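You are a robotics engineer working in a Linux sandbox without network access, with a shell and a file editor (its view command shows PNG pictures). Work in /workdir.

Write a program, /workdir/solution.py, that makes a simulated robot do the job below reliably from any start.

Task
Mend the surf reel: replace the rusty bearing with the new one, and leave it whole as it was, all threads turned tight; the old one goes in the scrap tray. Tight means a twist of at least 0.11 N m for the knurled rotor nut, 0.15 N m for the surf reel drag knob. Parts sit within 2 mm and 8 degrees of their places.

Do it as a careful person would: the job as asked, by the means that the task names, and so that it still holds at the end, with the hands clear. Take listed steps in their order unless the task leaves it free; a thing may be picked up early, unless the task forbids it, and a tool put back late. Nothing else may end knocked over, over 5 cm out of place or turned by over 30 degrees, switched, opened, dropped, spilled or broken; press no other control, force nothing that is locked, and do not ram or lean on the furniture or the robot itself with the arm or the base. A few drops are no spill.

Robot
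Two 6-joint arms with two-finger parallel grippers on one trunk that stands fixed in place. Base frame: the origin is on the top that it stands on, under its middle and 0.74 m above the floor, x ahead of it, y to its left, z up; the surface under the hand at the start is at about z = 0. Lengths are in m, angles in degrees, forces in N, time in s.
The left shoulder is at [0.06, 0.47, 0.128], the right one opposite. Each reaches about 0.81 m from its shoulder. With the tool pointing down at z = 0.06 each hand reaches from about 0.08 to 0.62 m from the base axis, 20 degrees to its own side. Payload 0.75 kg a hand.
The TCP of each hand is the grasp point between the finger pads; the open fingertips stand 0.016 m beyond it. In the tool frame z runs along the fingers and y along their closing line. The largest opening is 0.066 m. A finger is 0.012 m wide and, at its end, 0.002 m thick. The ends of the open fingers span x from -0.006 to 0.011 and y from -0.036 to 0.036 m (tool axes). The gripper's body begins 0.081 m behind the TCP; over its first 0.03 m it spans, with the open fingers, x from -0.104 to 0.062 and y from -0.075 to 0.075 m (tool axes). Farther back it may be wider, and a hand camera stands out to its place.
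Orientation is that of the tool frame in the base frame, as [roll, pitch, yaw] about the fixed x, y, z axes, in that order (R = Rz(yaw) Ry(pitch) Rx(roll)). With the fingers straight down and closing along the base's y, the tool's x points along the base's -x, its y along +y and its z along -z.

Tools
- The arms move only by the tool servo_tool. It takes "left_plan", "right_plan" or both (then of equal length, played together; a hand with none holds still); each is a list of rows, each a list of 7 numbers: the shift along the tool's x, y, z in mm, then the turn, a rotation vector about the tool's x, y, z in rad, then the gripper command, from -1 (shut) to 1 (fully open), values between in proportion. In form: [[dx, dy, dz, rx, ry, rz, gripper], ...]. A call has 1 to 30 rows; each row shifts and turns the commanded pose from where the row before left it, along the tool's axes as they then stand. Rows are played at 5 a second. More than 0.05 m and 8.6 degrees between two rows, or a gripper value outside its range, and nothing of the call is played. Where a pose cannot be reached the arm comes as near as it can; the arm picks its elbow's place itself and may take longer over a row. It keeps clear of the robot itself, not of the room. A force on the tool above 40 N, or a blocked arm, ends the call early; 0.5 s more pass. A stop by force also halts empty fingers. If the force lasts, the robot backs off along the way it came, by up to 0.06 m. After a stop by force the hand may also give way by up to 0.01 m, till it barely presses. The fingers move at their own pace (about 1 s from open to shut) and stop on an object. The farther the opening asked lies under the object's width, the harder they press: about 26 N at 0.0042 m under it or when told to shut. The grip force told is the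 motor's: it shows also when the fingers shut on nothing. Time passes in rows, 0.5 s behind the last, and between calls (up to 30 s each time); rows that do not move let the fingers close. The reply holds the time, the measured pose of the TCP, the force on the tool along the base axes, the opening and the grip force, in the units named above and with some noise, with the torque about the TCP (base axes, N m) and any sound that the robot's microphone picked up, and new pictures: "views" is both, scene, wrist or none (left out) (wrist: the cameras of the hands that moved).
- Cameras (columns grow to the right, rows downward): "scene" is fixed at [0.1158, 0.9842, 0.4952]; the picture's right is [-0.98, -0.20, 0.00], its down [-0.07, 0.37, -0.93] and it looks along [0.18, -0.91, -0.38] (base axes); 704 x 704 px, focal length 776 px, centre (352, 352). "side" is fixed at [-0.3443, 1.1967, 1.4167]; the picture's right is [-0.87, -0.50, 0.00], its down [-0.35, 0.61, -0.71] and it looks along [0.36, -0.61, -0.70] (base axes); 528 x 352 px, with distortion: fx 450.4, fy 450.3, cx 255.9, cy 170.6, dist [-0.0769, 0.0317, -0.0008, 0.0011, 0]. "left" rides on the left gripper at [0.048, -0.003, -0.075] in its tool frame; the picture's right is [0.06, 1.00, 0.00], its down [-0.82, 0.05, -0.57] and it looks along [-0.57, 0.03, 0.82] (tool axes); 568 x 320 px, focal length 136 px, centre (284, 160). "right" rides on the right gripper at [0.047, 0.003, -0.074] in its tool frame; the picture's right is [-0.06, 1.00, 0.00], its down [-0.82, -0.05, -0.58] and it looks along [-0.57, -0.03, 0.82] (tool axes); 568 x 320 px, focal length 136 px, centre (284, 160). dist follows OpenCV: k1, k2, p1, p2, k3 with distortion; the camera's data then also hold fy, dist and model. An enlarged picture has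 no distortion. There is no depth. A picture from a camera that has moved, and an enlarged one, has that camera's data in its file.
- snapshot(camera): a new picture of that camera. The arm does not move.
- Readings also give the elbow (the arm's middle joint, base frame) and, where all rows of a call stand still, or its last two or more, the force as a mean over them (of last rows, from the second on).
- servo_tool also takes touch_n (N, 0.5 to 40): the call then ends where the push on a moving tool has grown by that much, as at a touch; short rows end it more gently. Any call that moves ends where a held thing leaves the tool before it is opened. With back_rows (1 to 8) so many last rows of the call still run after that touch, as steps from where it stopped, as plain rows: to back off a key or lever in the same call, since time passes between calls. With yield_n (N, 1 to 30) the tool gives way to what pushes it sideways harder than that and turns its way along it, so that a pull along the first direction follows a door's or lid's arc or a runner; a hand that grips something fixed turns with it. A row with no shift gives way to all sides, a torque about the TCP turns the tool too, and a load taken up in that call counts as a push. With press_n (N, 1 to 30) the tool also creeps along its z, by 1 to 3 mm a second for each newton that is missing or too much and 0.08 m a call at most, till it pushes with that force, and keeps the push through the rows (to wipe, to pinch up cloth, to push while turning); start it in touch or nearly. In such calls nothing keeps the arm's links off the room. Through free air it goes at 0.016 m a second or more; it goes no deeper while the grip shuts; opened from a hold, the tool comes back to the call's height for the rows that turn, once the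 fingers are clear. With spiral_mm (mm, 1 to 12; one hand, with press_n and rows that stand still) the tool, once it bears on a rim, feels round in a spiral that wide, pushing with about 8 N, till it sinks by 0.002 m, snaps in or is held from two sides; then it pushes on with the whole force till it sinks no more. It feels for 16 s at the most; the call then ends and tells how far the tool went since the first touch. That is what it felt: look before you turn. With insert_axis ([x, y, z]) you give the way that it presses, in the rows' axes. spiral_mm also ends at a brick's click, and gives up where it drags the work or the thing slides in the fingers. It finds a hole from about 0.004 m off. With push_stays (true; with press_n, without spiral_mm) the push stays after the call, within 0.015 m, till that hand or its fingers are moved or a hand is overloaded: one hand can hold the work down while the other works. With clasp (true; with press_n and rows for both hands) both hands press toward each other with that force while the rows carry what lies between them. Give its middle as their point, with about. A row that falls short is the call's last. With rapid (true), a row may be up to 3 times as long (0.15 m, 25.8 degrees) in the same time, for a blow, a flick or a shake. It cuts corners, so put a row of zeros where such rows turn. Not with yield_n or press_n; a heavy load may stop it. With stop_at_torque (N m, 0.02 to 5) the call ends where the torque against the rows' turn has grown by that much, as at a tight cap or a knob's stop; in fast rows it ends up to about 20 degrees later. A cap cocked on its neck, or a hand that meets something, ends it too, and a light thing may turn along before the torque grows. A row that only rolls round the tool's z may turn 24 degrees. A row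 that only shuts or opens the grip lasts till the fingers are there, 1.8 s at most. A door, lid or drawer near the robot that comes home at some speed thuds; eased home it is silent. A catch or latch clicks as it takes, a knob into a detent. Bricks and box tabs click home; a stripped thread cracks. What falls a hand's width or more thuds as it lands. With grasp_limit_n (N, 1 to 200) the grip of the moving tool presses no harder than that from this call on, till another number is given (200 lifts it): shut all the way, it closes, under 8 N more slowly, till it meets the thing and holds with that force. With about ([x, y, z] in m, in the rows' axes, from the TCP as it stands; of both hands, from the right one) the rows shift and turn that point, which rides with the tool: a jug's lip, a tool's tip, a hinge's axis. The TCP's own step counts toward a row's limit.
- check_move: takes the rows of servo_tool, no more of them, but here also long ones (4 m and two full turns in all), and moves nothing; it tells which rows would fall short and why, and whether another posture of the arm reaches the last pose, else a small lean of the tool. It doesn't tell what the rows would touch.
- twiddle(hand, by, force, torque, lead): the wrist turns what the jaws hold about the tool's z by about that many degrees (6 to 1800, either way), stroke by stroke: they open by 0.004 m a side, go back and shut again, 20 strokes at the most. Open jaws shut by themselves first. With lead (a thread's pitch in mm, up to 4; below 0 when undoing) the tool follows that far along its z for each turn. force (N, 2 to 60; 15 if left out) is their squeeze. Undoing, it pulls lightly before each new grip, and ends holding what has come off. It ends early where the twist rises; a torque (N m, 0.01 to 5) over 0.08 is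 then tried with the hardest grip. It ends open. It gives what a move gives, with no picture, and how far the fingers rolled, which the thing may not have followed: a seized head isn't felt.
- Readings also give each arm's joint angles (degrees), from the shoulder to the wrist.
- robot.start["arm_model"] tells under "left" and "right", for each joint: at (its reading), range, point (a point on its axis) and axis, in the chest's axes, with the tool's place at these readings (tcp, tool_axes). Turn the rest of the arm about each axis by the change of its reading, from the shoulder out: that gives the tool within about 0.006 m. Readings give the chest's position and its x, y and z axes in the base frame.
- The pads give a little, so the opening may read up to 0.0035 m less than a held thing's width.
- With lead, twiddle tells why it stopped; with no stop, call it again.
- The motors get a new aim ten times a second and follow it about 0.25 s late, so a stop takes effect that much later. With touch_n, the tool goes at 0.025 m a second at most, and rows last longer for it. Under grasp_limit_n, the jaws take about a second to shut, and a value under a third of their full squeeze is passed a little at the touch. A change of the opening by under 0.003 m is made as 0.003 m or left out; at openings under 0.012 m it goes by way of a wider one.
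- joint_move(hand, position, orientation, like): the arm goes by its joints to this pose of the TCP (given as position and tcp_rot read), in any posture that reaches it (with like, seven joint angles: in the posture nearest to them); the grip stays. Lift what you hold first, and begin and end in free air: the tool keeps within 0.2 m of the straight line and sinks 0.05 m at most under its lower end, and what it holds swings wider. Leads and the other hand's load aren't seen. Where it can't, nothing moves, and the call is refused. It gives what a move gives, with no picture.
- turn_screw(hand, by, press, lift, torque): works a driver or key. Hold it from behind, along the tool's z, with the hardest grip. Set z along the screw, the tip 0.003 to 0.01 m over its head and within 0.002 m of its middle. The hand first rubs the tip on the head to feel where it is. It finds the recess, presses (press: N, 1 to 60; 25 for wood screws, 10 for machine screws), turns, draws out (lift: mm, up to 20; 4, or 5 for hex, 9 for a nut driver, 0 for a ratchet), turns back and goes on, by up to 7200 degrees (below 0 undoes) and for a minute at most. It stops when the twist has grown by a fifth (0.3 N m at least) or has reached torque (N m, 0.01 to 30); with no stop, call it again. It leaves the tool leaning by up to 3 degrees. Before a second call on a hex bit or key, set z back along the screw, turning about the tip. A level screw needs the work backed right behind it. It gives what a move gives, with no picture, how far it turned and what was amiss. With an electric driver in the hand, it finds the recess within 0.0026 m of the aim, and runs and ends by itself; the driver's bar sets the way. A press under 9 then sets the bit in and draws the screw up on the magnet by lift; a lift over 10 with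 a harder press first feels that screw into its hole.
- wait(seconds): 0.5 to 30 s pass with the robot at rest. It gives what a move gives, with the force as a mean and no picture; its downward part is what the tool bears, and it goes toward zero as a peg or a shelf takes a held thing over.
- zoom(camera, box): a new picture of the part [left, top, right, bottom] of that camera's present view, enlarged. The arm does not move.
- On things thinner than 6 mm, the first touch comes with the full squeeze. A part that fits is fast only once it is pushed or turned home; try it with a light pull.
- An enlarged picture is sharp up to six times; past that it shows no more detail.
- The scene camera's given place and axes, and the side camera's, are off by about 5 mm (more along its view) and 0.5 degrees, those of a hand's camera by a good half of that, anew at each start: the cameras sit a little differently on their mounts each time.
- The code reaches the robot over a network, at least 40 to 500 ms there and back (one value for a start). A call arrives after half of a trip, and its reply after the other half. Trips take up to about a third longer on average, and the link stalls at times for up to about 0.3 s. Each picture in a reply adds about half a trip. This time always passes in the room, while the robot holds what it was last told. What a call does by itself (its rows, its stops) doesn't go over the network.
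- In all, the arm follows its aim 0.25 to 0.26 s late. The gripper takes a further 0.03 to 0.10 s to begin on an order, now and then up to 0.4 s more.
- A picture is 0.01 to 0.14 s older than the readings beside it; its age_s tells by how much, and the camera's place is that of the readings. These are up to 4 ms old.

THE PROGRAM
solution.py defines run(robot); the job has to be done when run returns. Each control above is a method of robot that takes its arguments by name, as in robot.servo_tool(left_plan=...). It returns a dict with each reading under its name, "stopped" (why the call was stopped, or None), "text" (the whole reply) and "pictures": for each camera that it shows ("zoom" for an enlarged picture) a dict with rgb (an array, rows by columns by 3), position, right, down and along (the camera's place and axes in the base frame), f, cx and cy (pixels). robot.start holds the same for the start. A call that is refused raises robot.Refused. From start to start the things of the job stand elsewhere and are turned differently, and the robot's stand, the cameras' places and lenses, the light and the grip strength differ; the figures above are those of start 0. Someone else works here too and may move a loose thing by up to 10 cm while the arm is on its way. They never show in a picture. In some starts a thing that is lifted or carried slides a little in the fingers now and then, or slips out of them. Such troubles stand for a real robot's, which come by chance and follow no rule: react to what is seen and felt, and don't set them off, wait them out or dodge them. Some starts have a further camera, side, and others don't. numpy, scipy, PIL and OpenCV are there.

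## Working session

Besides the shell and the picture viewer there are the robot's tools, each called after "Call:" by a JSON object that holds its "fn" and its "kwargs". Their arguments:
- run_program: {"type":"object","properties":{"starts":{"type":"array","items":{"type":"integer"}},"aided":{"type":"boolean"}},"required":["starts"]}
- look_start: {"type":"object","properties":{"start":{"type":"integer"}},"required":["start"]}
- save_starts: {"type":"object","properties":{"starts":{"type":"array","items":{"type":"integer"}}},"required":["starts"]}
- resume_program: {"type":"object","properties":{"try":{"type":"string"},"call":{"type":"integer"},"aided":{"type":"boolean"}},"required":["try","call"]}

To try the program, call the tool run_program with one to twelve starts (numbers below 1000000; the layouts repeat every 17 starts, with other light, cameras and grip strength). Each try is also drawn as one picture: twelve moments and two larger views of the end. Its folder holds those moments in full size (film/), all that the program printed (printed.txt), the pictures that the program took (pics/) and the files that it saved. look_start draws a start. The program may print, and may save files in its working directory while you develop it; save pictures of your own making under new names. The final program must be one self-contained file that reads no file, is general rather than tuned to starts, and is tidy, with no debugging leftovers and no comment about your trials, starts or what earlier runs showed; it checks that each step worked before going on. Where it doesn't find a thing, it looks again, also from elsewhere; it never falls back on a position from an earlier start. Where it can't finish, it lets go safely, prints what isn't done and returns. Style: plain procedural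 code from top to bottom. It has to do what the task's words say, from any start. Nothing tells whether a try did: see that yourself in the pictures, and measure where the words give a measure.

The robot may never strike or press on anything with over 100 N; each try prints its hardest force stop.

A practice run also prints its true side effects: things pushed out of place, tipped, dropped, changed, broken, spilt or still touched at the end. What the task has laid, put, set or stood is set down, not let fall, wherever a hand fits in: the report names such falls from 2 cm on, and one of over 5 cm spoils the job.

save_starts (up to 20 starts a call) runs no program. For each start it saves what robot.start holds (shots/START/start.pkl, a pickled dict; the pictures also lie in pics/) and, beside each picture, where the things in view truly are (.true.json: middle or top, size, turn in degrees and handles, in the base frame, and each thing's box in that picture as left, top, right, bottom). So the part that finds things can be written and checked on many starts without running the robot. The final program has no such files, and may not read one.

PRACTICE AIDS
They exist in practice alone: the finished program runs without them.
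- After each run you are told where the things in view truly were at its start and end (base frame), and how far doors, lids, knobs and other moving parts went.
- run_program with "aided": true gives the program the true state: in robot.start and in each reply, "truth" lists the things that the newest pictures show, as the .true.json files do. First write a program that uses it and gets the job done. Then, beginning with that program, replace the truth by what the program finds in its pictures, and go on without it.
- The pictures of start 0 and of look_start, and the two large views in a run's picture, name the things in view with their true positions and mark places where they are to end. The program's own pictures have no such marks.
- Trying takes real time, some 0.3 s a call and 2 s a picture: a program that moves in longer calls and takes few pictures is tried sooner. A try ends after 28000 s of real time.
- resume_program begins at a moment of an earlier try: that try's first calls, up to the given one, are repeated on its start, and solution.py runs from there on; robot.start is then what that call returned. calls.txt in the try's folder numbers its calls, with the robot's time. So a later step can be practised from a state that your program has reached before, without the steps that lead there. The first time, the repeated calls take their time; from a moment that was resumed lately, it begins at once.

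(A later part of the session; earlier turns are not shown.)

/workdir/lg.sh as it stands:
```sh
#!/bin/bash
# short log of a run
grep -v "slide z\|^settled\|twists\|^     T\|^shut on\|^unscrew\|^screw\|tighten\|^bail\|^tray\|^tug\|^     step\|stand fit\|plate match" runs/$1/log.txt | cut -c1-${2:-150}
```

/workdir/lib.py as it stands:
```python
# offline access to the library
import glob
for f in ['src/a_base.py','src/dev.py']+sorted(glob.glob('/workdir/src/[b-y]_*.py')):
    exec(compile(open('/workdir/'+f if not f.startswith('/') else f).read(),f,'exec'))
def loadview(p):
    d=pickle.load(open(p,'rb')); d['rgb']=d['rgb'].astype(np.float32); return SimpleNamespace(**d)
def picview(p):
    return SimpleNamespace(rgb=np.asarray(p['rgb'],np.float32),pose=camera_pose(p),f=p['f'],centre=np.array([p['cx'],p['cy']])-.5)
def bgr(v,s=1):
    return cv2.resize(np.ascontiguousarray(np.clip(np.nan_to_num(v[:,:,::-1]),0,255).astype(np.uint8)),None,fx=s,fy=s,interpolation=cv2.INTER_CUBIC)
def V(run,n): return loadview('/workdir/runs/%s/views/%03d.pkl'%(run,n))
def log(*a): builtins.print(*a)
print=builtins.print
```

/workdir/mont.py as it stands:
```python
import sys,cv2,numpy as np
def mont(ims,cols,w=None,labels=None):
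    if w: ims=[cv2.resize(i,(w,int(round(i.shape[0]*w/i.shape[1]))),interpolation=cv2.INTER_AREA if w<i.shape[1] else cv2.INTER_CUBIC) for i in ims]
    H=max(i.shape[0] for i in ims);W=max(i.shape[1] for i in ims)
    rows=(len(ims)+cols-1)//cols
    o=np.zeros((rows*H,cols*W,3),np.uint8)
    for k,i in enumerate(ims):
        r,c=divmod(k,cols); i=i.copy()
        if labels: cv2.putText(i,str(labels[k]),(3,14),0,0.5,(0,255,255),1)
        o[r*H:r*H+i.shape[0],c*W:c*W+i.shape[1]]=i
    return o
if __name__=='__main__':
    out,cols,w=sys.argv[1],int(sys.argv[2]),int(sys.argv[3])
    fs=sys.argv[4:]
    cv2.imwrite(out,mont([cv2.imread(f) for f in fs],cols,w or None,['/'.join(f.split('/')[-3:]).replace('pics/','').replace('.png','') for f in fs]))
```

```bash
cd /workdir; cat fake.py t5.py
```

```text
exec(open('/workdir/lib.py').read())
import json
class R: pass
def fake(k):
    r=R(); r.start=pickle.load(open('/workdir/shots/%d/start.pkl'%k,'rb'))
    job=new_job(r); T={}
    for f in glob.glob('/workdir/shots/%d/pics/*.true.json'%k):
        d=json.load(open(f)); d=d['things'] if isinstance(d,dict) else d
        for t in d: T[t['name']]=t
    L=[(.24,.02,.229,-.115),(.29,-.18,.482,-.169),(.24,.02,.253,-.124),(.29,-.08,.354,-.172),(.29,-.08,.34,.004),(.24,.02,.367,-.12),(.29,-.08,.116,-.021),(.29,.02,.425,-.065),(.19,-.08,.172,-.167),(.29,.02,.3,-.123),(.19,-.08,.177,-.246),(.29,-.03,.225,-.113),(.24,-.08,.192,-.004),(.24,-.08,.235,.001),(.19,.02,.11,-.193),(.19,.02,.196,-.172),(.19,-.03,.122,-.27)][k]
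    job.stand=frame([L[0],L[1],0]); job.axis=job.stand[:3,3]; job.worker=job.left if L[1]>0 else job.right; job.active=job.worker
    job.tray=frame([L[0],L[1]+.19,0],yawed(90))
    for p in vars(job.parts).values(): p.place=job.axis+p.seat*UP
    job.parts.new.state='table'; job.parts.new.place=np.array([L[2],L[3],0])
    lf=T.get('leaflet') or dict(centre=[.53,L[1]+.29,.13],yaw=-90); c=lf['centre']
    tall=distance_to(block(frame([c[0],c[1],0],yawed(lf['yaw'])),(.21,.096)),MAP)<=0
    tall|=(MAP[...,1]<-.6)|(MAP[...,0]>.68)
    job.to_tall=distances(tall)
    known=np.min([distance_to(o,MAP) for o in obstacles(job)],0)<.01
    job.to_clutter=distances(tall|known|in_tray(job,MAP)); job.leaf=c
    return job
exec(open('fake.py').read())
import time
for k in (3,0):
  job=fake(k)
  for name,tilt,way in (('spool',180,0),('spool',92,40),('spool',92,200),('knob',147,100),('knob',0,0),('knob',109,10),('nut',90,30),('washer',90,120),('rotor',93,30),('rotor',93,250)):
    p=getattr(job.parts,name); p.state='table'; p.place=job.axis+[.05,-.11,0]; p.lie=SimpleNamespace(tilt=tilt,way=way); t0=time.time()
    plan=plan_pick(job,p,job.worker)
    if plan:
        hand=plan.hand; hand.hold=inverse(plan.release)@frame(np.zeros(3),downward(0)); pose=plan.pose(); p.state='held'; p.leaning=True
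        f=free_spot(job,hand,p,hand)
        P=toppled_pose(p,p.place+waist_height(p,tilt)*UP,tilt,way); Q=f[1]@inverse(pose)@P
        print(k,name,tilt,way,hand.name,pose[:3,2].round(2),'-> tilt %.0f'%np.degrees(np.arccos(Q[2,2])),'low %.1f'%(min(carry(Q,pts)[:,2].min() for pts,_ in p.shape)/MM),f and f[0],'%.1f'%(time.time()-t0))
    else: print(k,name,tilt,way,None)
    p.state='gone'; p.lie=None
```

```bash
cd /workdir && ./lg.sh 042_start6 150 | grep -v "^mount\|^offsets\|^reel\|^no \|NOT settled" | head -90
```

```text
=== find the reel   t=0 real=0 view=0
stand [ 0.2881 -0.0814  0.    ] -0.4731010609846525 right [ 0.54 -0.24  0.19 -1.41  0.19 -0.16]
=== look round   t=34 real=22 view=5
measure new bearing 8 like 1.00 share 0.86 [112.9 -20.4  -0.6] 0.0
handover [ 0.19 -0.04  0.  ]
=== take off the drag knob   t=62 real=42 view=13
measure drag knob 14 like 0.86 share 0.62 [288.7 -81.6 159.8] 0.0
DROP drag knob ([0.594, -0.651, 0.01], 147)
measure drag knob 15 like 0.27 share 0.25 [ 354.4 -111.5    7.1] 0.0
measure drag knob 16 like 0.31 share 0.15 [ 353.2 -110.4    7.1] 0.0
toppled drag knob tint 0.69 wood 0.00 clear 0.61 [ 338.7 -119.     8.4] [109.  90.]
FOUND drag knob [ 0.3387 -0.119   0.0084] namespace(tilt=109, way=np.float64(90.0))
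NOT RIGHTED drag knob the hands have no room for the drag knob
=== take off the spool   t=190 real=149 view=16
measure spool 17 like 0.98 share 0.91 [288.1 -81.4 117.8] 0.0
DROP spool ([0.331, -0.211, 0.024], 180)
toppled spool tint 0.99 wood 0.01 clear 1.00 [ 327.2 -211.3    0. ] [180.   2.]
FOUND spool [ 0.3272 -0.2113  0.    ] namespace(tilt=180, way=np.float64(0.0))
PICK spool right [ 0.3272 -0.2113  0.    ] 0 [-34.   0.] 0.016968999058008194 namespace(tilt=180, way=np.float64(0.0))
toppled spool tint 0.99 wood 0.01 clear 1.00 [ 328.4 -211.5    1.9] [180.  -4.]
SET DOWN spool right [ 0.4 -0.3  0. ]
toppled spool tint 0.51 wood 0.13 clear 1.00 [ 402.9 -296.4   -1.9] [92. 88.]
FOUND spool [ 0.4029 -0.2964 -0.0019] namespace(tilt=92, way=np.float64(88.2))
PICK spool right [ 0.4029 -0.2964 -0.0019] -92 [ -1. -38.] 0.014999999664723873 namespace(tilt=92, way=np.float64(88.2))
toppled spool tint 0.00 wood 0.00 clear 0.00 [ 402.9 -308.4   -1.9] [92. 88.]
Trying again: the spool is not where it was
toppled spool tint 0.50 wood 0.13 clear 1.00 [ 402.  -296.6   -1.5] [92. 92.]
FOUND spool [ 0.402  -0.2966 -0.0015] namespace(tilt=92, way=np.float64(91.8))
PICK spool right [ 0.402  -0.2966 -0.0015] -88 [  1. -43.] 0.008999999612569809 namespace(tilt=92, way=np.float64(91.8))
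toppled spool tint 0.00 wood 0.00 clear 0.00 [ 402.  -308.6   -1.5] [92. 92.]
Trying again: the spool is not where it was
toppled spool tint 0.52 wood 0.13 clear 1.00 [ 402.3 -296.1   -2.4] [92. 90.]
FOUND spool [ 0.4023 -0.2961 -0.0024] namespace(tilt=92, way=np.float64(90.0))
PICK spool right [ 0.4023 -0.2961 -0.0024] -90 [ -0. -38.] 0.014999999664723873 namespace(tilt=92, way=np.float64(90.0))
toppled spool tint 0.00 wood 0.00 clear 0.00 [ 402.3 -308.1   -2.4] [92. 90.]
Trying again: the spool is not where it was
toppled spool tint 0.52 wood 0.14 clear 1.00 [ 403.5 -295.8   -1.5] [92. 90.]
FOUND spool [ 0.4035 -0.2958 -0.0015] namespace(tilt=92, way=np.float64(90.0))
PICK spool right [ 0.4035 -0.2958 -0.0015] -90 [ -0. -38.] 0.014999999664723873 namespace(tilt=92, way=np.float64(90.0))
toppled spool tint 0.00 wood 0.00 clear 0.00 [ 403.5 -307.8   -1.5] [92. 90.]
Trying again: the spool is not where it was
toppled spool tint 0.51 wood 0.12 clear 1.00 [ 402.1 -296.6   -2. ] [92. 92.]
FOUND spool [ 0.4021 -0.2966 -0.002 ] namespace(tilt=92, way=np.float64(91.8))
PICK spool right [ 0.4021 -0.2966 -0.002 ] -88 [  1. -43.] 0.008999999612569809 namespace(tilt=92, way=np.float64(91.8))
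toppled spool tint 0.00 wood 0.00 clear 0.00 [ 402.1 -308.6   -2. ] [92. 92.]
Trying again: the spool is not where it was
toppled spool tint 0.52 wood 0.14 clear 1.00 [ 403.1 -296.2   -1. ] [92. 90.]
FOUND spool [ 0.4031 -0.2962 -0.001 ] namespace(tilt=92, way=np.float64(90.0))
PICK spool right [ 0.4031 -0.2962 -0.001 ] -90 [ -0. -38.] 0.014999999664723873 namespace(tilt=92, way=np.float64(90.0))
toppled spool tint 0.00 wood 0.00 clear 0.00 [ 403.1 -308.2   -1. ] [92. 90.]
Trying again: the spool is not where it was
toppled spool tint 0.51 wood 0.14 clear 1.00 [ 402.6 -296.    -1.5] [92. 90.]
FOUND spool [ 0.4026 -0.296  -0.0015] namespace(tilt=92, way=np.float64(90.0))
PICK spool right [ 0.4026 -0.296  -0.0015] -90 [ -0. -38.] 0.014999999664723873 namespace(tilt=92, way=np.float64(90.0))
toppled spool tint 0.00 wood 0.00 clear 0.00 [ 402.6 -308.    -1.5] [92. 90.]
Trying again: the spool is not where it was
toppled spool tint 0.50 wood 0.14 clear 1.00 [ 401.4 -296.7   -1. ] [92. 90.]
FOUND spool [ 0.4014 -0.2967 -0.001 ] namespace(tilt=92, way=np.float64(90.0))
PICK spool right [ 0.4014 -0.2967 -0.001 ] -90 [ -0. -38.] 0.014999999664723873 namespace(tilt=92, way=np.float64(90.0))
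toppled spool tint 0.00 wood 0.00 clear 0.00 [ 401.4 -308.7   -1. ] [92. 90.]
Trying again: the spool is not where it was
NOT RIGHTED spool it went wrong too often
=== take off the shim washer   t=466 real=337 view=44
measure shim washer 45 like 0.40 share 0.61 [288.  -81.6 137.4] 0.0
DROP shim washer ([0.32, -0.137, 0.002], 180)
measure shim washer 46 like 0.58 share 0.89 [ 317.6 -135.5   -0.2] 0.0
FOUND shim washer [ 0.3176 -0.1355 -0.0002] None
=== look at the bail   t=512 real=371 view=46
measure rotor 47 like 0.60 share 0.88 [288.3 -81.6  81.4] 0.0
=== take off the rotor nut   t=518 real=376 view=48
measure rotor nut 49 like 0.76 share 0.71 [288.2 -81.5 124. ] 0.0
DROP rotor nut ([0.148, -0.223, 0.005], 180)
measure rotor nut 50 like 0.44 share 0.52 [ 426.8 -285.8   -0.3] 0.0
toppled rotor nut tint 0.00 wood 0.00 clear 0.13 [ 324.7 -119.1    8.5] [90. 79.]
toppled rotor nut tint 0.00 wood 0.00 clear 0.06 [ 360.6 -118.7    8. ] [90. 79.]
toppled rotor nut tint 0.00 wood 0.00 clear 0.72 [ 270.6 -122.     7.1] [90. 90.]
toppled rotor nut tint 0.01 wood 0.01 clear 0.21 [ 402.7 -313.     0.9] [ 90. -17.]
measure rotor nut 55 like 0.49 share 0.46 [ 390.6 -287.8   -0.1] 0.0
toppled rotor nut tint 0.00 wood 0.00 clear 0.06 [ 381.3 -119.     8.4] [90. 77.]
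toppled rotor nut tint 0.00 wood 0.00 clear 0.00 [ 344.5 -112.6    7.1] [90.  0.]
toppled rotor nut tint 0.00 wood 0.00 clear 0.59 [ 285.1 -122.2    8.4] [ 90. 101.]
toppled rotor nut tint 0.71 wood 0.00 clear 0.07 [ 398.6 -295.6    0. ] [ 90. 105.]
measure rotor nut 60 like 0.40 share 0.35 [ 396.6 -296.6   -0.2] 0.0
measure rotor nut 61 like 0.45 share 0.25 [ 413.7 -301.7   -0.1] 0.0
toppled rotor nut tint 0.98 wood 0.00 clear 0.04 [ 404.2 -296.4    0.9] [ 90. -68.]
toppled rotor nut tint 0.67 wood 0.00 clear 0.07 [ 406.1 -304.     0.4] [ 90. 105.]
measure rotor nut 63 like 0.68 share 0.73 [ 144.4 -221.9   -0.2] 0.0
FOUND rotor nut [ 0.1444 -0.2219 -0.0002] None
=== take off the rotor   t=678 real=496 view=63
measure rotor 64 like 0.94 share 0.90 [288.1 -81.6  82. ] 0.0
```

```bash
cd /workdir && ./lg.sh 042_start16 150 | grep -v "^mount\|^offsets\|^reel\|^no \|NOT settled" | head -110
```

```text
=== find the reel   t=0 real=0 view=0
stand [ 0.1857 -0.0317  0.    ] -3.8918392559224113 right [ 1.37  0.26 -0.13 -3.16 -0.01  0.12]
=== look round   t=33 real=21 view=5
measure new bearing 7 like 1.00 share 0.89 [  99.1 -268.9    0.3] 0.0
handover [0.15 0.06 0.  ]
=== take off the drag knob   t=61 real=42 view=13
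measure drag knob 14 like 0.89 share 0.60 [185.7 -32.3 160. ] 0.0
DROP drag knob ([0.28, -0.38, 0.01], 147)
measure drag knob 16 like 0.41 share 0.15 [175.8 -63.1   7.5] 0.0
toppled drag knob tint 0.20 wood 0.00 clear 0.35 [172.  -63.3   7.1] [180.   0.]
toppled drag knob tint 0.12 wood 0.07 clear 0.93 [ 108.7 -266.5   -2. ] [ 109. -105.]
toppled drag knob tint 0.13 wood 0.06 clear 1.00 [ 109.7 -265.3   -1.8] [109. 257.]
toppled drag knob tint 0.13 wood 0.01 clear 0.68 [125.5 -71.4   0. ] [109. 182.]
toppled drag knob tint 0.17 wood 0.01 clear 0.80 [148.5 -84.7   0. ] [109.  22.]
toppled drag knob tint 0.53 wood 0.02 clear 0.69 [333.2 -56.3   0.9] [109. 154.]
FOUND drag knob [ 0.3332 -0.0563  0.0009] namespace(tilt=109, way=np.float64(153.75))
PICK drag knob right [ 0.3332 -0.0563  0.0009] -33 [-32.   1.] 0.003502153372000206 namespace(tilt=109, way=np.float64(153.75))
toppled drag knob tint 0.05 wood 0.00 clear 0.98 [323.2 -53.3   0.9] [109. 169.]
Trying again: the drag knob is not where it was
measure drag knob 27 like 0.42 share 0.50 [308.1 -16.8   7.3] 0.0
toppled drag knob tint 0.42 wood 0.00 clear 0.93 [254.9  10.7   0.9] [109. 266.]
FOUND drag knob [0.2549 0.0107 0.0009] namespace(tilt=109, way=np.float64(266.25))
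PICK drag knob left [0.2549 0.0107 0.0009] 86 [ -2. -29.] 0.003143917018551011 namespace(tilt=109, way=np.float64(266.25))
toppled drag knob tint 0.01 wood 0.00 clear 0.58 [241.4  -2.8   0.9] [109. 259.]
Trying again: the drag knob is not where it was
measure drag knob 33 like 0.38 share 0.40 [317.8 -58.1   7.1] 0.0
toppled drag knob tint 1.00 wood 0.00 clear 0.29 [359.1 151.7   1.4] [147.  52.]
toppled drag knob tint 0.04 wood 0.00 clear 0.74 [308.9 -11.3   7.1] [109. -15.]
measure drag knob 36 like 0.37 share 0.23 [114.1 -10.4   0. ] 0.0
toppled drag knob tint 0.04 wood 0.00 clear 0.16 [307.4 -58.3   7.1] [180.   0.]
measure drag knob 38 like 0.34 share 0.10 [313.  -14.1   7.1] 0.0
toppled drag knob tint 0.03 wood 0.00 clear 0.67 [306.4 -14.3   7.1] [180.  15.]
toppled drag knob tint 1.00 wood 0.00 clear 0.35 [359.5 140.    0.4] [147.  30.]
measure drag knob 40 like 0.47 share 0.40 [302.8 -46.4   7.2] 0.0
toppled drag knob tint 1.00 wood 0.00 clear 0.12 [361.9 149.2   1.4] [147.  52.]
toppled drag knob tint 0.10 wood 0.00 clear 0.76 [306.9  -1.3   7.1] [109. 270.]
toppled drag knob tint 0.02 wood 0.00 clear 0.62 [246.7   0.7   0. ] [109. 251.]
measure drag knob 44 like 0.40 share 0.23 [476.  126.   -0.2] 0.0
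measure drag knob 45 like 0.43 share 0.08 [353.4 145.2   0. ] 0.0
toppled drag knob tint 1.00 wood 0.00 clear 0.21 [360.5 148.4   1. ] [180. -15.]
toppled drag knob tint 1.00 wood 0.00 clear 0.00 [400.7 168.7   1. ] [180.   4.]
toppled drag knob tint 0.08 wood 0.01 clear 0.90 [307.9   3.7   0. ] [109. 270.]
measure drag knob 48 like 0.45 share 0.38 [295.2 -43.4   7.2] 0.0
measure drag knob 49 like 0.33 share 0.19 [513.6 129.5  -0.3] 0.0
toppled drag knob tint 1.00 wood 0.00 clear 0.12 [477.8 137.3   0.9] [180.  11.]
measure drag knob 50 like 0.43 share 0.21 [355.2 152.    0.3] 0.0
toppled drag knob tint 1.00 wood 0.00 clear 0.34 [358.6 147.6   1. ] [180.  -4.]
toppled drag knob tint 1.00 wood 0.00 clear 0.19 [424.7 141.    0.9] [180.  19.]
measure drag knob 52 like 0.32 share 0.19 [403.  140.8   0.1] 0.0
toppled drag knob tint 1.00 wood 0.00 clear 0.21 [385.  143.9   1.4] [180.   0.]
measure drag knob 53 like 0.42 share 0.17 [448.6 137.1   0. ] 0.0
measure drag knob 54 like 0.37 share 0.12 [513.  131.1  -0. ] 0.0
toppled drag knob tint 1.00 wood 0.00 clear 0.00 [517.4 153.1   0.9] [180.  13.]
measure drag knob 55 like 0.40 share 0.19 [354.1 147.8  -0.1] 0.0
toppled drag knob tint 1.00 wood 0.00 clear 0.00 [377.5 166.5   1. ] [180.  -2.]
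toppled drag knob tint 0.14 wood 0.01 clear 0.56 [306.6  -1.9  -0. ] [147. 253.]
measure drag knob 57 like 0.40 share 0.21 [450.9 164.7   0.2] 0.0
measure drag knob 58 like 0.34 share 0.19 [347.5 140.5   0. ] 0.0
toppled drag knob tint 1.00 wood 0.00 clear 0.21 [354.1 173.6   1.5] [180.  -9.]
measure drag knob 59 like 0.38 share 0.19 [472.2  97.9  -0.1] 0.0
toppled drag knob tint 1.00 wood 0.00 clear 0.00 [455.6 125.3   1.3] [147. 330.]
toppled drag knob tint 0.00 wood 0.00 clear 0.76 [210.9 197.6  -2.4] [147. 172.]
toppled drag knob tint 1.00 wood 0.00 clear 0.23 [355.8 189.6   0.5] [180.  -9.]
measure drag knob 62 like 0.45 share 0.27 [358.3 247.8  -0. ] 0.0
measure drag knob 63 like 0.36 share 0.17 [348.4 144.8  -0. ] 0.0
toppled drag knob tint 1.00 wood 0.00 clear 0.27 [354.  145.6   1. ] [180.   8.]
measure drag knob 64 like 0.33 share 0.19 [363.9 300.9   0.1] 0.0
toppled drag knob tint 1.00 wood 0.00 clear 0.04 [366.2 256.7   1.4] [180. -13.]
toppled drag knob tint 0.00 wood 0.03 clear 0.17 [226.8 131.2   5.9] [109.  -4.]
toppled drag knob tint 0.00 wood 0.00 clear 0.15 [219.6 164.2   2.5] [109. 176.]
measure drag knob 67 like 0.45 share 0.29 [357.1 246.1   0.1] 0.0
toppled drag knob tint 1.00 wood 0.00 clear 0.00 [489.1 103.    1.5] [180.  21.]
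measure drag knob 69 like 0.32 share 0.19 [347.8 140.4   0.1] 0.0
toppled drag knob tint 1.00 wood 0.00 clear 0.20 [372.8 136.6   1. ] [180.   0.]
toppled drag knob tint 0.00 wood 0.00 clear 0.15 [232.8 170.4   4. ] [109. 172.]
toppled drag knob tint 0.00 wood 0.00 clear 0.11 [233.3 182.7   4.5] [109. 180.]
toppled drag knob tint 0.00 wood 0.00 clear 0.71 [159.7 168.    0.5] [109. 208.]
toppled drag knob tint 0.00 wood 0.00 clear 0.90 [164.9 197.3   0. ] [147. 180.]
toppled drag knob tint 0.13 wood 0.02 clear 0.96 [145.8   6.1   4.7] [109. -11.]
toppled drag knob tint 0.00 wood 0.00 clear 0.00 [225.9 154.6   4. ] [109. 180.]
toppled drag knob tint 0.00 wood 0.00 clear 0.39 [223.4 129.    4. ] [109.   8.]
toppled drag knob tint 0.00 wood 0.01 clear 0.86 [156.8 188.1   1.4] [109. 360.]
toppled drag knob tint 0.02 wood 0.00 clear 0.38 [145.3   0.6   7.1] [180.  -2.]
toppled drag knob tint 0.00 wood 0.00 clear 0.72 [156.4 152.5  -1. ] [109.  11.]
toppled drag knob tint 0.00 wood 0.00 clear 0.93 [152.4 192.    0.5] [109.  -4.]
toppled drag knob tint 0.00 wood 0.00 clear 0.89 [148.8 135.3  -0.5] [109.  -4.]
toppled drag knob tint 0.37 wood 0.03 clear 0.96 [155.2   0.9   5.2] [147. -22.]
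FOUND drag knob [0.1552 0.0009 0.0052] namespace(tilt=147, way=np.float64(-22.5))
NOT RIGHTED drag knob the hands have no room for the drag knob
=== take off the spool   t=447 real=343 view=85
measure spool 86 like 0.99 share 0.96 [185.6 -32.1 117.7] 0.0
DROP spool ([0.085, -0.329, 0.024], 180)
toppled spool tint 0.27 wood 0.01 clear 0.56 [249.  -60.1   7.3] [92. 82.]
toppled spool tint 0.03 wood 0.04 clear 1.00 [ 100.8 -279.4   -3.4] [ 92. 289.]
toppled spool tint 0.19 wood 0.00 clear 0.51 [268.9 -55.3   3.3] [ 92. 259.]
toppled spool tint 0.24 wood 0.00 clear 0.76 [231.8 -52.6   2.3] [ 92. 266.]
toppled spool tint 0.09 wood 0.00 clear 0.91 [304.6 -61.2   8.1] [92. 84.]
toppled spool tint 0.19 wood 0.03 clear 1.00 [  68.3 -323.2   -0.4] [180.  -9.]
toppled spool tint 0.08 wood 0.00 clear 0.62 [183.  -50.2   6.5] [ 92. 274.]
toppled spool tint 0.56 wood 0.22 clear 1.00 [  75.  -318.1    0. ] [180.  -9.]
FOUND spool [ 0.075  -0.3181  0.    ] namespace(tilt=180, way=np.float64(-0.0))
PICK spool right [ 0.075  -0.3181  0.    ] -270 [  0. -34.] 0.01580415548049778 namespace(tilt=180, way=np.float64(-0.0))
toppled spool tint 0.79 wood 0.03 clear 1.00 [  82.4 -331.6    1.5] [180.  21.]
SET DOWN spool right [ 0.3  -0.25  0.  ]
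toppled spool tint 0.16 wood 0.07 clear 0.79 [ 247.  -388.2    1.4] [ 92. 255.]
toppled spool tint 0.55 wood 0.13 clear 1.00 [ 300.1 -250.6   -2. ] [92. 99.]
FOUND spool [ 0.3001 -0.2506 -0.002 ] namespace(tilt=92, way=np.float64(99.45))
PICK spool right [ 0.3001 -0.2506 -0.002 ] -81 [  7. -42.] 0.008266623513734628 namespace(tilt=92, way=np.float64(99.45))
toppled spool tint 0.00 wood 0.00 clear 0.00 [ 300.1 -262.6   -2. ] [92. 99.]
Trying again: the spool is not where it was
```

```bash
cd /workdir && for s in 3 7; do echo "#### $s"; ./lg.sh 042_start$s 140 | grep -v "^mount\|^offsets\|^reel\|^no \|NOT settled\|^measure\|^toppled\|^gate\|^above\|^down" | awk '!seen[substr($0,1,46)]++' | head -70; done; echo "#### 6";  ./lg.sh 042_start6 140 | grep -v "^mount\|^offsets\|^reel\|^no \|NOT settled\|^measure\|^toppled" | sed -n '/take off the rotor  /,$p' | head -20
```

```text
#### 3
=== find the reel   t=0 real=0 view=0
stand [ 0.2955 -0.0883  0.    ] 4.379922433218635 right [ 1.72 -0.81  1.79 -5.15 -2.96  1.16]
=== look round   t=28 real=19 view=5
handover [ 0.19 -0.04  0.  ]
=== take off the drag knob   t=50 real=35 view=13
STOPPED t 143.8 p [ 313.8 -231.5  212.2] tilt [ 7.4 42.3] yaw -186.2 F [1.9, 1.6, 0.1] T [-0.03, 0.01, 0.05] w 0.006 33.2  ['right hand out 
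lean the arm fell short
DROP drag knob ([0.28, -0.318, 0.01], 147)
FOUND drag knob [ 0.2915 -0.3307 -0.0005] namespace(tilt=147, way=np.float64(84.3))
PICK drag knob right [ 0.2915 -0.3307 -0.0005] 67 [-21. -29.] 0.016863882218733917 namespace(tilt=147, way=np.float64(84.3))
SET DOWN drag knob right [ 0.41 -0.32  0.  ]
FOUND drag knob [ 0.4146 -0.3259 -0.0008] None
PICK drag knob right [ 0.4146 -0.3259 -0.0008] 90 [0. 0.] 0.10055767905133889 None
Trying again: the drag knob has to be taken another way
PICK drag knob right [ 0.4132 -0.3247 -0.0024] -190 [0. 0.] 0.08771675483416956 None
SET DOWN drag knob right [ 0.3  -0.32  0.  ]
RIGHTED drag knob ([0.301, -0.316, 0.009], 0)
=== take off the spool   t=262 real=200 view=21
DROP spool ([-0.304, -0.654, -0.657], 144)
FOUND spool [ 0.3465 -0.1137  0.008 ] namespace(tilt=92, way=np.float64(86.25))
PICK new bearing right [ 0.3666 -0.1761 -0.0019] -90 [ 0. 15.] 0.020850372982492357 None
SET DOWN new bearing right [ 0.3  -0.25  0.  ]
NOT RIGHTED spool the hands have no room for the spool
=== take off the shim washer   t=345 real=267 view=27
Trying again: the fingers did not close on the shim washer
DROP shim washer None
FOUND shim washer [ 0.2996 -0.1753 -0.0003] None
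=== look at the bail   t=397 real=306 view=30
=== take off the rotor nut   t=403 real=310 view=32
DROP rotor nut None
FOUND rotor nut [ 0.1216 -0.0516 -0.0019] namespace(tilt=90, way=np.float64(22.5))
PICK rotor nut right [ 0.1216 -0.0516 -0.0019] -158 [-30. -28.] 0.008118947735141997 namespace(tilt=90, way=np.float64(22.5))
SET DOWN rotor nut right [ 0.42 -0.3   0.  ]
FOUND rotor nut [ 0.4165 -0.3067  0.0002] None
PICK rotor nut right [ 0.4165 -0.3067  0.0002] 90 [0. 0.] 0.05175897722324964 None
SET DOWN rotor nut right [ 0.15 -0.18  0.  ]
RIGHTED rotor nut None
=== take off the rotor   t=687 real=522 view=80
DROP rotor None
FOUND rotor [ 0.4134 -0.3429  0.    ] namespace(tilt=93, way=np.float64(-3.75))
PICK rotor right [ 0.4134 -0.3429  0.    ] -4 [-4.  0.] 0.07344414130651993 namespace(tilt=93, way=np.float64(-3.75))
SET DOWN rotor right [ 0.45 -0.29  0.  ]
FOUND rotor [ 0.4082 -0.0516  0.0068] None
PICK rotor left [ 0.4082 -0.0516  0.0068] -75 [ 10. -37.] 0.007178850991873192 None
Trying again: the rotor is not where it was
NOT RIGHTED rotor the rotor is not to be found
=== scrap the rusty bearing   t=1404 real=1228 view=374
SET DOWN rusty bearing right [0.2876 0.1082 0.004 ]
=== put on the new bearing   t=1493 real=1293 view=379
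PICK new bearing right [ 0.2985 -0.2521 -0.0016] -90 [0. 0.] 0.019731330552827164 None
hold new bearing [ 2.3 -0.1 16.9] expected [ 1.7  2.7 17.3] tilt 0.6
pressed [295.5785 -88.4216  81.715 ]
SEATED new bearing [-0.1799  0.2392 81.4771] 81.51781734814152 None 0
=== put on the rotor   t=1594 real=1367 view=382
Giving up: gone. Not done: put on the rotor, put on the rotor nut, square up the rotor, put on the shim washer, put on the spool, put on the
=== end   t=1594 real=1367 view=382
#### 7
=== find the reel   t=0 real=0 view=0
stand [0.2887 0.0189 0.    ] -0.517639892576751 left [-0.6  -0.29  0.31  1.8   0.1  -0.06]
=== look round   t=61 real=39 view=9
handover [0.18 0.02 0.  ]
=== take off the drag knob   t=85 real=57 view=17
DROP drag knob ([0.286, 0.125, 0.009], 0)
FOUND drag knob [0.2837 0.1244 0.0005] None
=== take off the spool   t=206 real=157 view=19
DROP spool ([0.24, 0.124, 0.033], 158)
FOUND spool [0.2327 0.123  0.    ] namespace(tilt=180, way=np.float64(0.0))
PICK spool left [0.2327 0.123  0.    ] -170 [33.  6.] 0.01084846987849142 namespace(tilt=180, way=np.float64(0.0))
SET DOWN spool left [0.16 0.23 0.  ]
FOUND spool [ 0.1416  0.2379 -0.0025] namespace(tilt=92, way=np.float64(-11.25))
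PICK spool left [ 0.1416  0.2379 -0.0025] -11 [-33.   7.] 0.016968999058008194 namespace(tilt=92, way=np.float64(-11.25))
FOUND spool [ 0.16    0.2315 -0.0006] None
PICK spool left [ 0.16    0.2315 -0.0006] -90 [0. 0.] 0.040935538097059736 None
SET DOWN spool left [0.14 0.2  0.  ]
RIGHTED spool ([0.143, 0.202, 0.024], 0)
=== take off the shim washer   t=407 real=315 view=34
lean the left hand finds no way to [ 0.362 -0.07   0.245]
DROP shim washer ([0.297, -0.013, 0.01], 0)
Trying again: the left hand finds no way to [ 0.359 -0.073  0.34 ]
Giving up: it went wrong too often. Not done: take off the shim washer, look at the bail, take off the rotor nut, take off the rotor, scrap 
=== end   t=447 real=367 view=35
While clearing the hand: the left hand finds no way to [ 0.359 -0.073  0.34 ]
#### 6
=== take off the rotor   t=678 real=496 view=63
DROP rotor ([0.324, -0.258, 0.038], 93)
FOUND rotor [ 0.3272 -0.2584 -0.0015] namespace(tilt=93, way=np.float64(159.3))
PICK rotor right [ 0.3272 -0.2584 -0.0015] -201 [ 4. -1.] 0.010376749297910109 namespace(tilt=93, way=np.float64(159.3))
SET DOWN rotor right [ 0.39 -0.31  0.  ]
FOUND rotor [ 0.7001 -0.1647 -0.0012] namespace(tilt=93, way=np.float64(292.5))
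NOT RIGHTED rotor the hands have no room for the rotor
=== scrap the rusty bearing   t=1062 real=859 view=175
SET DOWN rusty bearing right [0.2891 0.1086 0.004 ]
=== put on the new bearing   t=1158 real=931 view=180
PICK new bearing right [ 0.1129 -0.0204 -0.0006] -225 [0. 0.] 0.014399040396322726 None
hold new bearing [-0.  -0.1 16.9] expected [ 0.1 -0.  17.4] tilt -0.1
above new bearing [0. 0. 0.] [ -0.0471  -0.2203 142.0406]
gate new bearing [  1.1086   0.9576 137.3299]
down new bearing [ 1.1561  0.1023 82.0756]
pressed [288.225  -81.483   81.6315]
SEATED new bearing [-0.0525  0.4156 79.4335] 81.6169557177153 None 0
=== put on the rotor   t=1270 real=1009 view=183
Giving up: gone. Not done: put on the rotor, put on the rotor nut, square up the rotor, put on the shim washer, put on the spool, put on the
=== end   t=1270 real=1010 view=183
```

```bash
cd /workdir && ls runs/042_start12/fits | grep lie | head -8; python3 mont.py m.png 5 256 $(ls runs/042_start12/fits/*lie* | head -10)
```

```text
031_lie1.jpg
032_lie2.jpg
033_lie3.jpg
034_lie4.jpg
035_lie5.jpg
036_lie6.jpg
037_lie7.jpg
039_lie8.jpg
```

View /workdir/m.png

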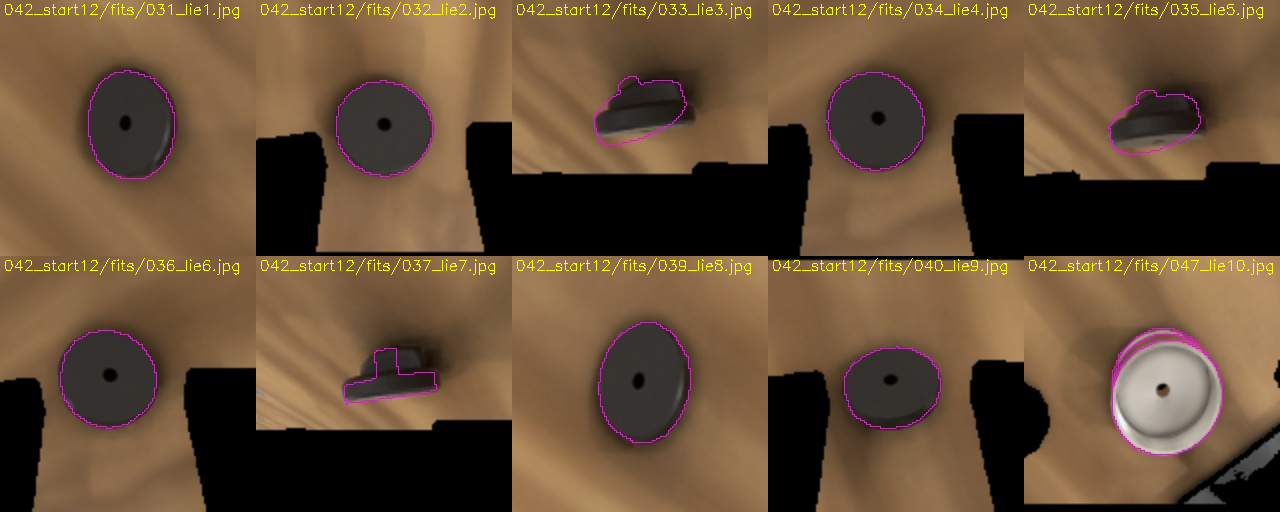

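```bash
cd /workdir && grep -n -A22 "SET DOWN rotor right" runs/042_start6/log.txt | cut -c1-170 | head -40; grep -n -A18 "SET DOWN rotor right" runs/042_start3/log.txt | cut -c1-170 | head -24; cat runs/042_start6/printed.txt | tail -12 | cut -c1-400; cat lib.py
```

```text
355:SET DOWN rotor right [ 0.39 -0.31  0.  ]
356-settled 0 [ 0.3 -0.5 -1.5] [ 0.4  0.1 -0.3]
357-   slide z 62.8 behind 0.8 force -0.0 [-1.1  0.8] [-0.2 50. ]
358-   slide z 57.6 behind -0.5 force -0.3 [-1.2 -0.3] [-0.3 50. ]
359-   slide z 53.5 behind -0.7 force 1.6 [-1.1 -0.2] [-0.2 50. ]
360-   slide z 50.1 behind -0.1 force 1.3 [-1.3 -0.2] [-0.3 50. ]
361-   slide z 47.0 behind 0.7 force 1.9 [-1.1 -1. ] [-0.1 50. ]
362-   slide z 47.1 behind 4.8 force 10.9 [ 0.4 -0.5] [ 0.2 50.3]
363-no rotor 69 0.17
364-no rotor 70 0.0
365-toppled rotor tint 0.68 wood 0.02 clear 0.04 [ 425.7 -282.7    1.9] [93.  0.]
366-no rotor 71 0.0
367-toppled rotor tint 0.87 wood 0.00 clear 0.01 [ 478.7 -256.5    1.3] [93. 28.]
368-no rotor 72 0.07
369-toppled rotor tint 0.64 wood 0.02 clear 0.05 [ 441.2 -327.2    1.8] [93. 45.]
370-no rotor 73 0.0
371-toppled rotor tint 0.67 wood 0.02 clear 0.04 [ 419.9 -275.7    1.4] [93.  0.]
372-no rotor 74 0.17
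373-no rotor 75 0.0
374-toppled rotor tint 0.60 wood 0.02 clear 0.17 [ 370.6 -296.1    1.9] [ 93. 139.]
375-no rotor 76 0.0
376-toppled rotor tint 0.87 wood 0.00 clear 0.00 [ 309.  -253.4    1.8] [ 93. 139.]
377-no rotor 77 0.0
454:SET DOWN rotor right [ 0.45 -0.29  0.  ]
455-settled 0 [ 1.   0.3 -1.9] [ 0.1  0.4 -0. ]
456-   slide z 61.6 behind -0.8 force 0.5 [-1. -0.] [ 0.  50.1]
457-   slide z 57.7 behind -0.7 force 0.9 [-0.3  0.5] [ 0.1 50.1]
458-   slide z 54.4 behind 0.0 force 0.5 [-0.7  0.5] [-0.  50.1]
459-   slide z 50.6 behind 0.3 force 0.7 [-0.7  0.8] [-0.  50.1]
460-   slide z 46.7 behind 0.4 force 0.7 [-0.7  0.8] [-0.  50.2]
461-   slide z 42.0 behind -0.5 force 2.8 [0.  1.1] [-0.  50.2]
462-   slide z 41.9 behind 3.5 force 5.9 [0.5 1.5] [ 0.1 50.3]
463-no rotor 103 0.23
464-no rotor 104 0.0
465-toppled rotor tint 0.63 wood 0.01 clear 0.04 [ 496.4 -280.9    0.5] [93. 38.]
466-no rotor 105 0.0
467-toppled rotor tint 0.87 wood 0.00 clear 0.06 [ 538.7 -220.4    0.9] [93. 28.]
468-no rotor 106 0.03
469-toppled rotor tint 0.65 wood 0.02 clear 0.05 [ 506.3 -303.5    0.9] [93. 45.]
470-no rotor 107 0.0
471-toppled rotor tint 0.60 wood 0.03 clear 0.19 [ 473.9 -265.2    1. ] [93. 24.]
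472-no rotor 108 0.2
Trying again: the spool is not where it was
Trying again: the spool is not where it was
Trying again: the spool is not where it was
Trying again: the spool is not where it was
Trying again: the spool is not where it was
Trying again: the spool is not where it was
NOT RIGHTED spool it went wrong too often
DROP shim washer ([0.32, -0.137, 0.002], 180)
DROP rotor nut ([0.148, -0.223, 0.005], 180)
DROP rotor ([0.324, -0.258, 0.038], 93)
NOT RIGHTED rotor the hands have no room for the rotor
Giving up: gone. Not done: put on the rotor, put on the rotor nut, square up the rotor, put on the shim washer, put on the spool, put on the drag knob.
# offline access to the library
import glob
for f in ['src/a_base.py','src/dev.py']+sorted(glob.glob('/workdir/src/[b-y]_*.py')):
    exec(compile(open('/workdir/'+f if not f.startswith('/') else f).read(),f,'exec'))
def loadview(p):
    d=pickle.load(open(p,'rb')); d['rgb']=d['rgb'].astype(np.float32); return SimpleNamespace(**d)
def picview(p):
    return SimpleNamespace(rgb=np.asarray(p['rgb'],np.float32),pose=camera_pose(p),f=p['f'],centre=np.array([p['cx'],p['cy']])-.5)
def bgr(v,s=1):
    return cv2.resize(np.ascontiguousarray(np.clip(np.nan_to_num(v[:,:,::-1]),0,255).astype(np.uint8)),None,fx=s,fy=s,interpolation=cv2.INTER_CUBIC)
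def V(run,n): return loadview('/workdir/runs/%s/views/%03d.pkl'%(run,n))
def log(*a): builtins.print(*a)
print=builtins.print
```

```bash
cd /workdir && cat > t.py <<'E'
exec(open('lib.py').read())
ims=[bgr(V('042_start6',n).rgb) for n in (68,69,70,74)]+[bgr(V('042_start3',n).rgb) for n in (103,108)]
cv2.imwrite('m.png',np.vstack([np.hstack([cv2.resize(i,(426,240)) for i in ims[k:k+3]]) for k in (0,3)]))
E
python3 t.py
```

```text
(no output)
```

View /workdir/m.png

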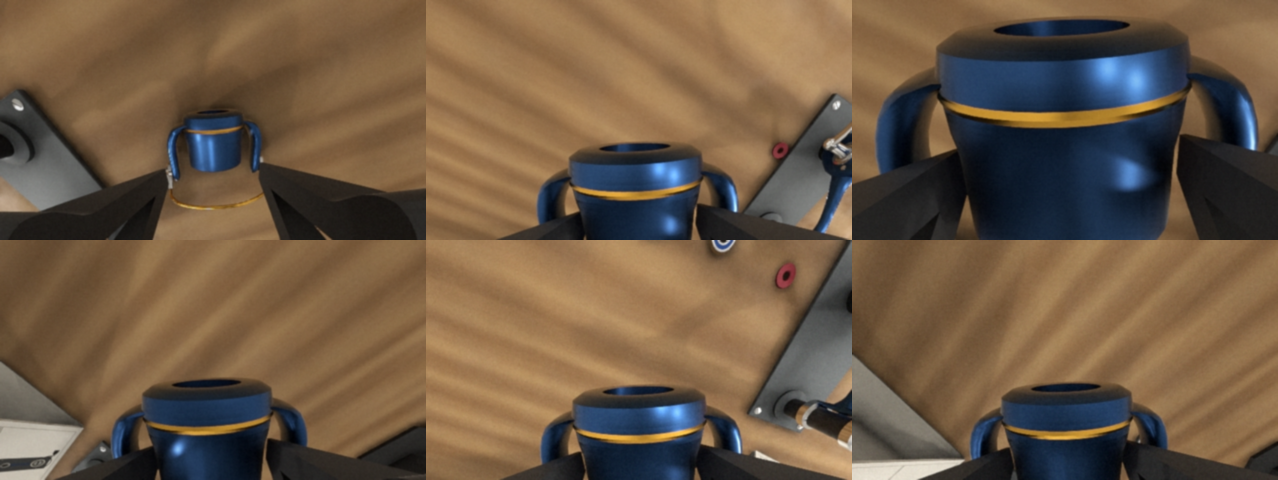

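```bash
cd /workdir && grep -h "STOPPED" runs/04[012]_*/log.txt | grep -i "short" | sed 's/F \[.*\["\?/ /; s/.*p \[/[/' | cut -c1-260 | awk '!seen[substr($0,1,6)]++' | head -20;  ./lg.sh 042_start16 140 | grep -v "^mount\|^offsets\|^reel\|^no \|NOT settled\|^measure\|^toppled\|^gate\|^above\|^down" | awk '!seen[substr($0,1,30)]++' | sed -n '/take off the shim/,$p' | head -40; grep -h "toppled" -A1 runs/042_start3/log.txt | grep -B1 "FOUND" | cut -c1-120
```

```text
[ 328.8 -220.9  179.6] tilt [-50.   5.] yaw -201.6  'right hand out of reach, approached as far as the arm can: row 12 (row 12: joint 5 at its end (1 is at the shoulder); short by 0.004 m and 4.0 degrees)']
[ 214.9 -417.   149.6] tilt [43.8 15.1] yaw 21.0  right hand out of reach, approached as far as the arm can: row 10 (row 10: the arm can't take that pose from this posture; short by 0.007 m and 2.0 degrees)"]
[ 376.3 -347.9  231. ] tilt [-16.2 -39.6] yaw 30.2  'right hand out of reach, approached as far as the arm can: row 1 (row 1: joint 5 at its end (1 is at the shoulder); short by 0.011 m and 1.0 degrees)']
[ 375.3 -349.3  239.1] tilt [-15.4 -39.2] yaw 29.6  'right hand out of reach, approached as far as the arm can: row 1 (row 1: joint 5 at its end (1 is at the shoulder); short by 0.011 m and 1.0 degrees)']
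[ 290.  -412.6   81.3] tilt [45.7 13.9] yaw 16.3  right hand out of reach, approached as far as the arm can: row 1 (row 1: the arm would meet the robot's body; short by 0.014 m and 0.0 degrees)"]
[ 289.8 -412.5   81.2] tilt [45.7 13.8] yaw 16.4  right hand out of reach, approached as far as the arm can: row 1 (row 1: the arm would meet the robot's body; short by 0.013 m and 0.0 degrees)"]
[ 288.5 -409.3   83.9] tilt [45.9 14.4] yaw 17.0  right hand out of reach, approached as far as the arm can: row 1 (row 1: the arm would meet the robot's body; short by 0.011 m and 1.0 degrees)"]
[ 287.6 -191.7  239.3] tilt [  8.1 -41.8] yaw -78.8  'right hand out of reach, approached as far as the arm can: row 6 (row 6: joint 5 at its end (1 is at the shoulder); short by 0.006 m and 0.0 degrees)']
[ 286.7 -191.6  240.2] tilt [  8.3 -42. ] yaw -78.5  'right hand out of reach, approached as far as the arm can: row 6 (row 6: joint 5 at its end (1 is at the shoulder); short by 0.004 m and 0.0 degrees)']
[ 313.8 -231.5  212.2] tilt [ 7.4 42.3] yaw -186.2  'right hand out of reach, approached as far as the arm can: row 9 (row 9: joint 6 at its end (1 is at the shoulder); short by 0.004 m and 5.0 degrees)']
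=== take off the shim washer   t=733 real=533 view=122
DROP shim washer ([0.243, -0.392, 0.002], 180)
FOUND shim washer [ 0.2338 -0.3969 -0.0009] None
=== look at the bail   t=908 real=654 view=176
=== take off the rotor nut   t=915 real=660 view=178
DROP rotor nut ([0.222, -0.165, 0.005], 180)
FOUND rotor nut [ 0.2184 -0.1706  0.0002] None
=== take off the rotor   t=1060 real=764 view=180
DROP rotor ([0.327, -0.539, 0.032], 0)
FOUND rotor [ 0.3072 -0.5303 -0.0002] None
=== scrap the rusty bearing   t=1301 real=952 view=247
SET DOWN rusty bearing right [0.13 0.05 0.  ]
PICK rusty bearing left [0.1292 0.0543 0.001 ] -15 [0. 0.] 0.01612002440745041 None
SET DOWN rusty bearing left [0.1885 0.1562 0.004 ]
=== put on the new bearing   t=1466 real=1062 view=253
PICK new bearing right [ 0.0991 -0.2689  0.0003] 90 [0. 0.] 0.029856383920400048 None
Trying again: the new bearing is not where it was
FOUND new bearing [ 0.1189 -0.2689  0.0005] None
PICK new bearing right [ 0.1189 -0.2689  0.0005] 90 [0. 0.] 0.02951822278561697 None
hold new bearing [ 0.6 -0.1 16.5] expected [ 0.4 -1.2 17.5] tilt 0.2
pressed [185.413  -32.0136  81.4113]
SEATED new bearing [-0.2003  0.8585 80.2704] 82.26695243610892 None 0
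=== put on the rotor   t=1608 real=1152 view=258
Giving up: the hands have no room for the rotor. Not done: put on the rotor, put on the rotor nut, square up the rotor, put on the shim wash
=== end   t=1608 real=1153 view=258
toppled drag knob tint 0.95 wood 0.05 clear 1.00 [ 291.5 -330.7   -0.5] [147.  84.]
FOUND drag knob [ 0.2915 -0.3307 -0.0005] namespace(tilt=147, way=np.float64(84.3))
--
toppled spool tint 0.37 wood 0.01 clear 0.62 [ 346.5 -113.7    8. ] [92. 86.]
FOUND spool [ 0.3465 -0.1137  0.008 ] namespace(tilt=92, way=np.float64(86.25))
--
toppled rotor nut tint 0.65 wood 0.13 clear 1.00 [121.6 -51.6  -1.9] [90. 22.]
FOUND rotor nut [ 0.1216 -0.0516 -0.0019] namespace(tilt=90, way=np.float64(22.5))
--
toppled rotor tint 0.53 wood 0.24 clear 0.90 [ 413.4 -342.9    0. ] [93. -4.]
FOUND rotor [ 0.4134 -0.3429  0.    ] namespace(tilt=93, way=np.float64(-3.75))
```

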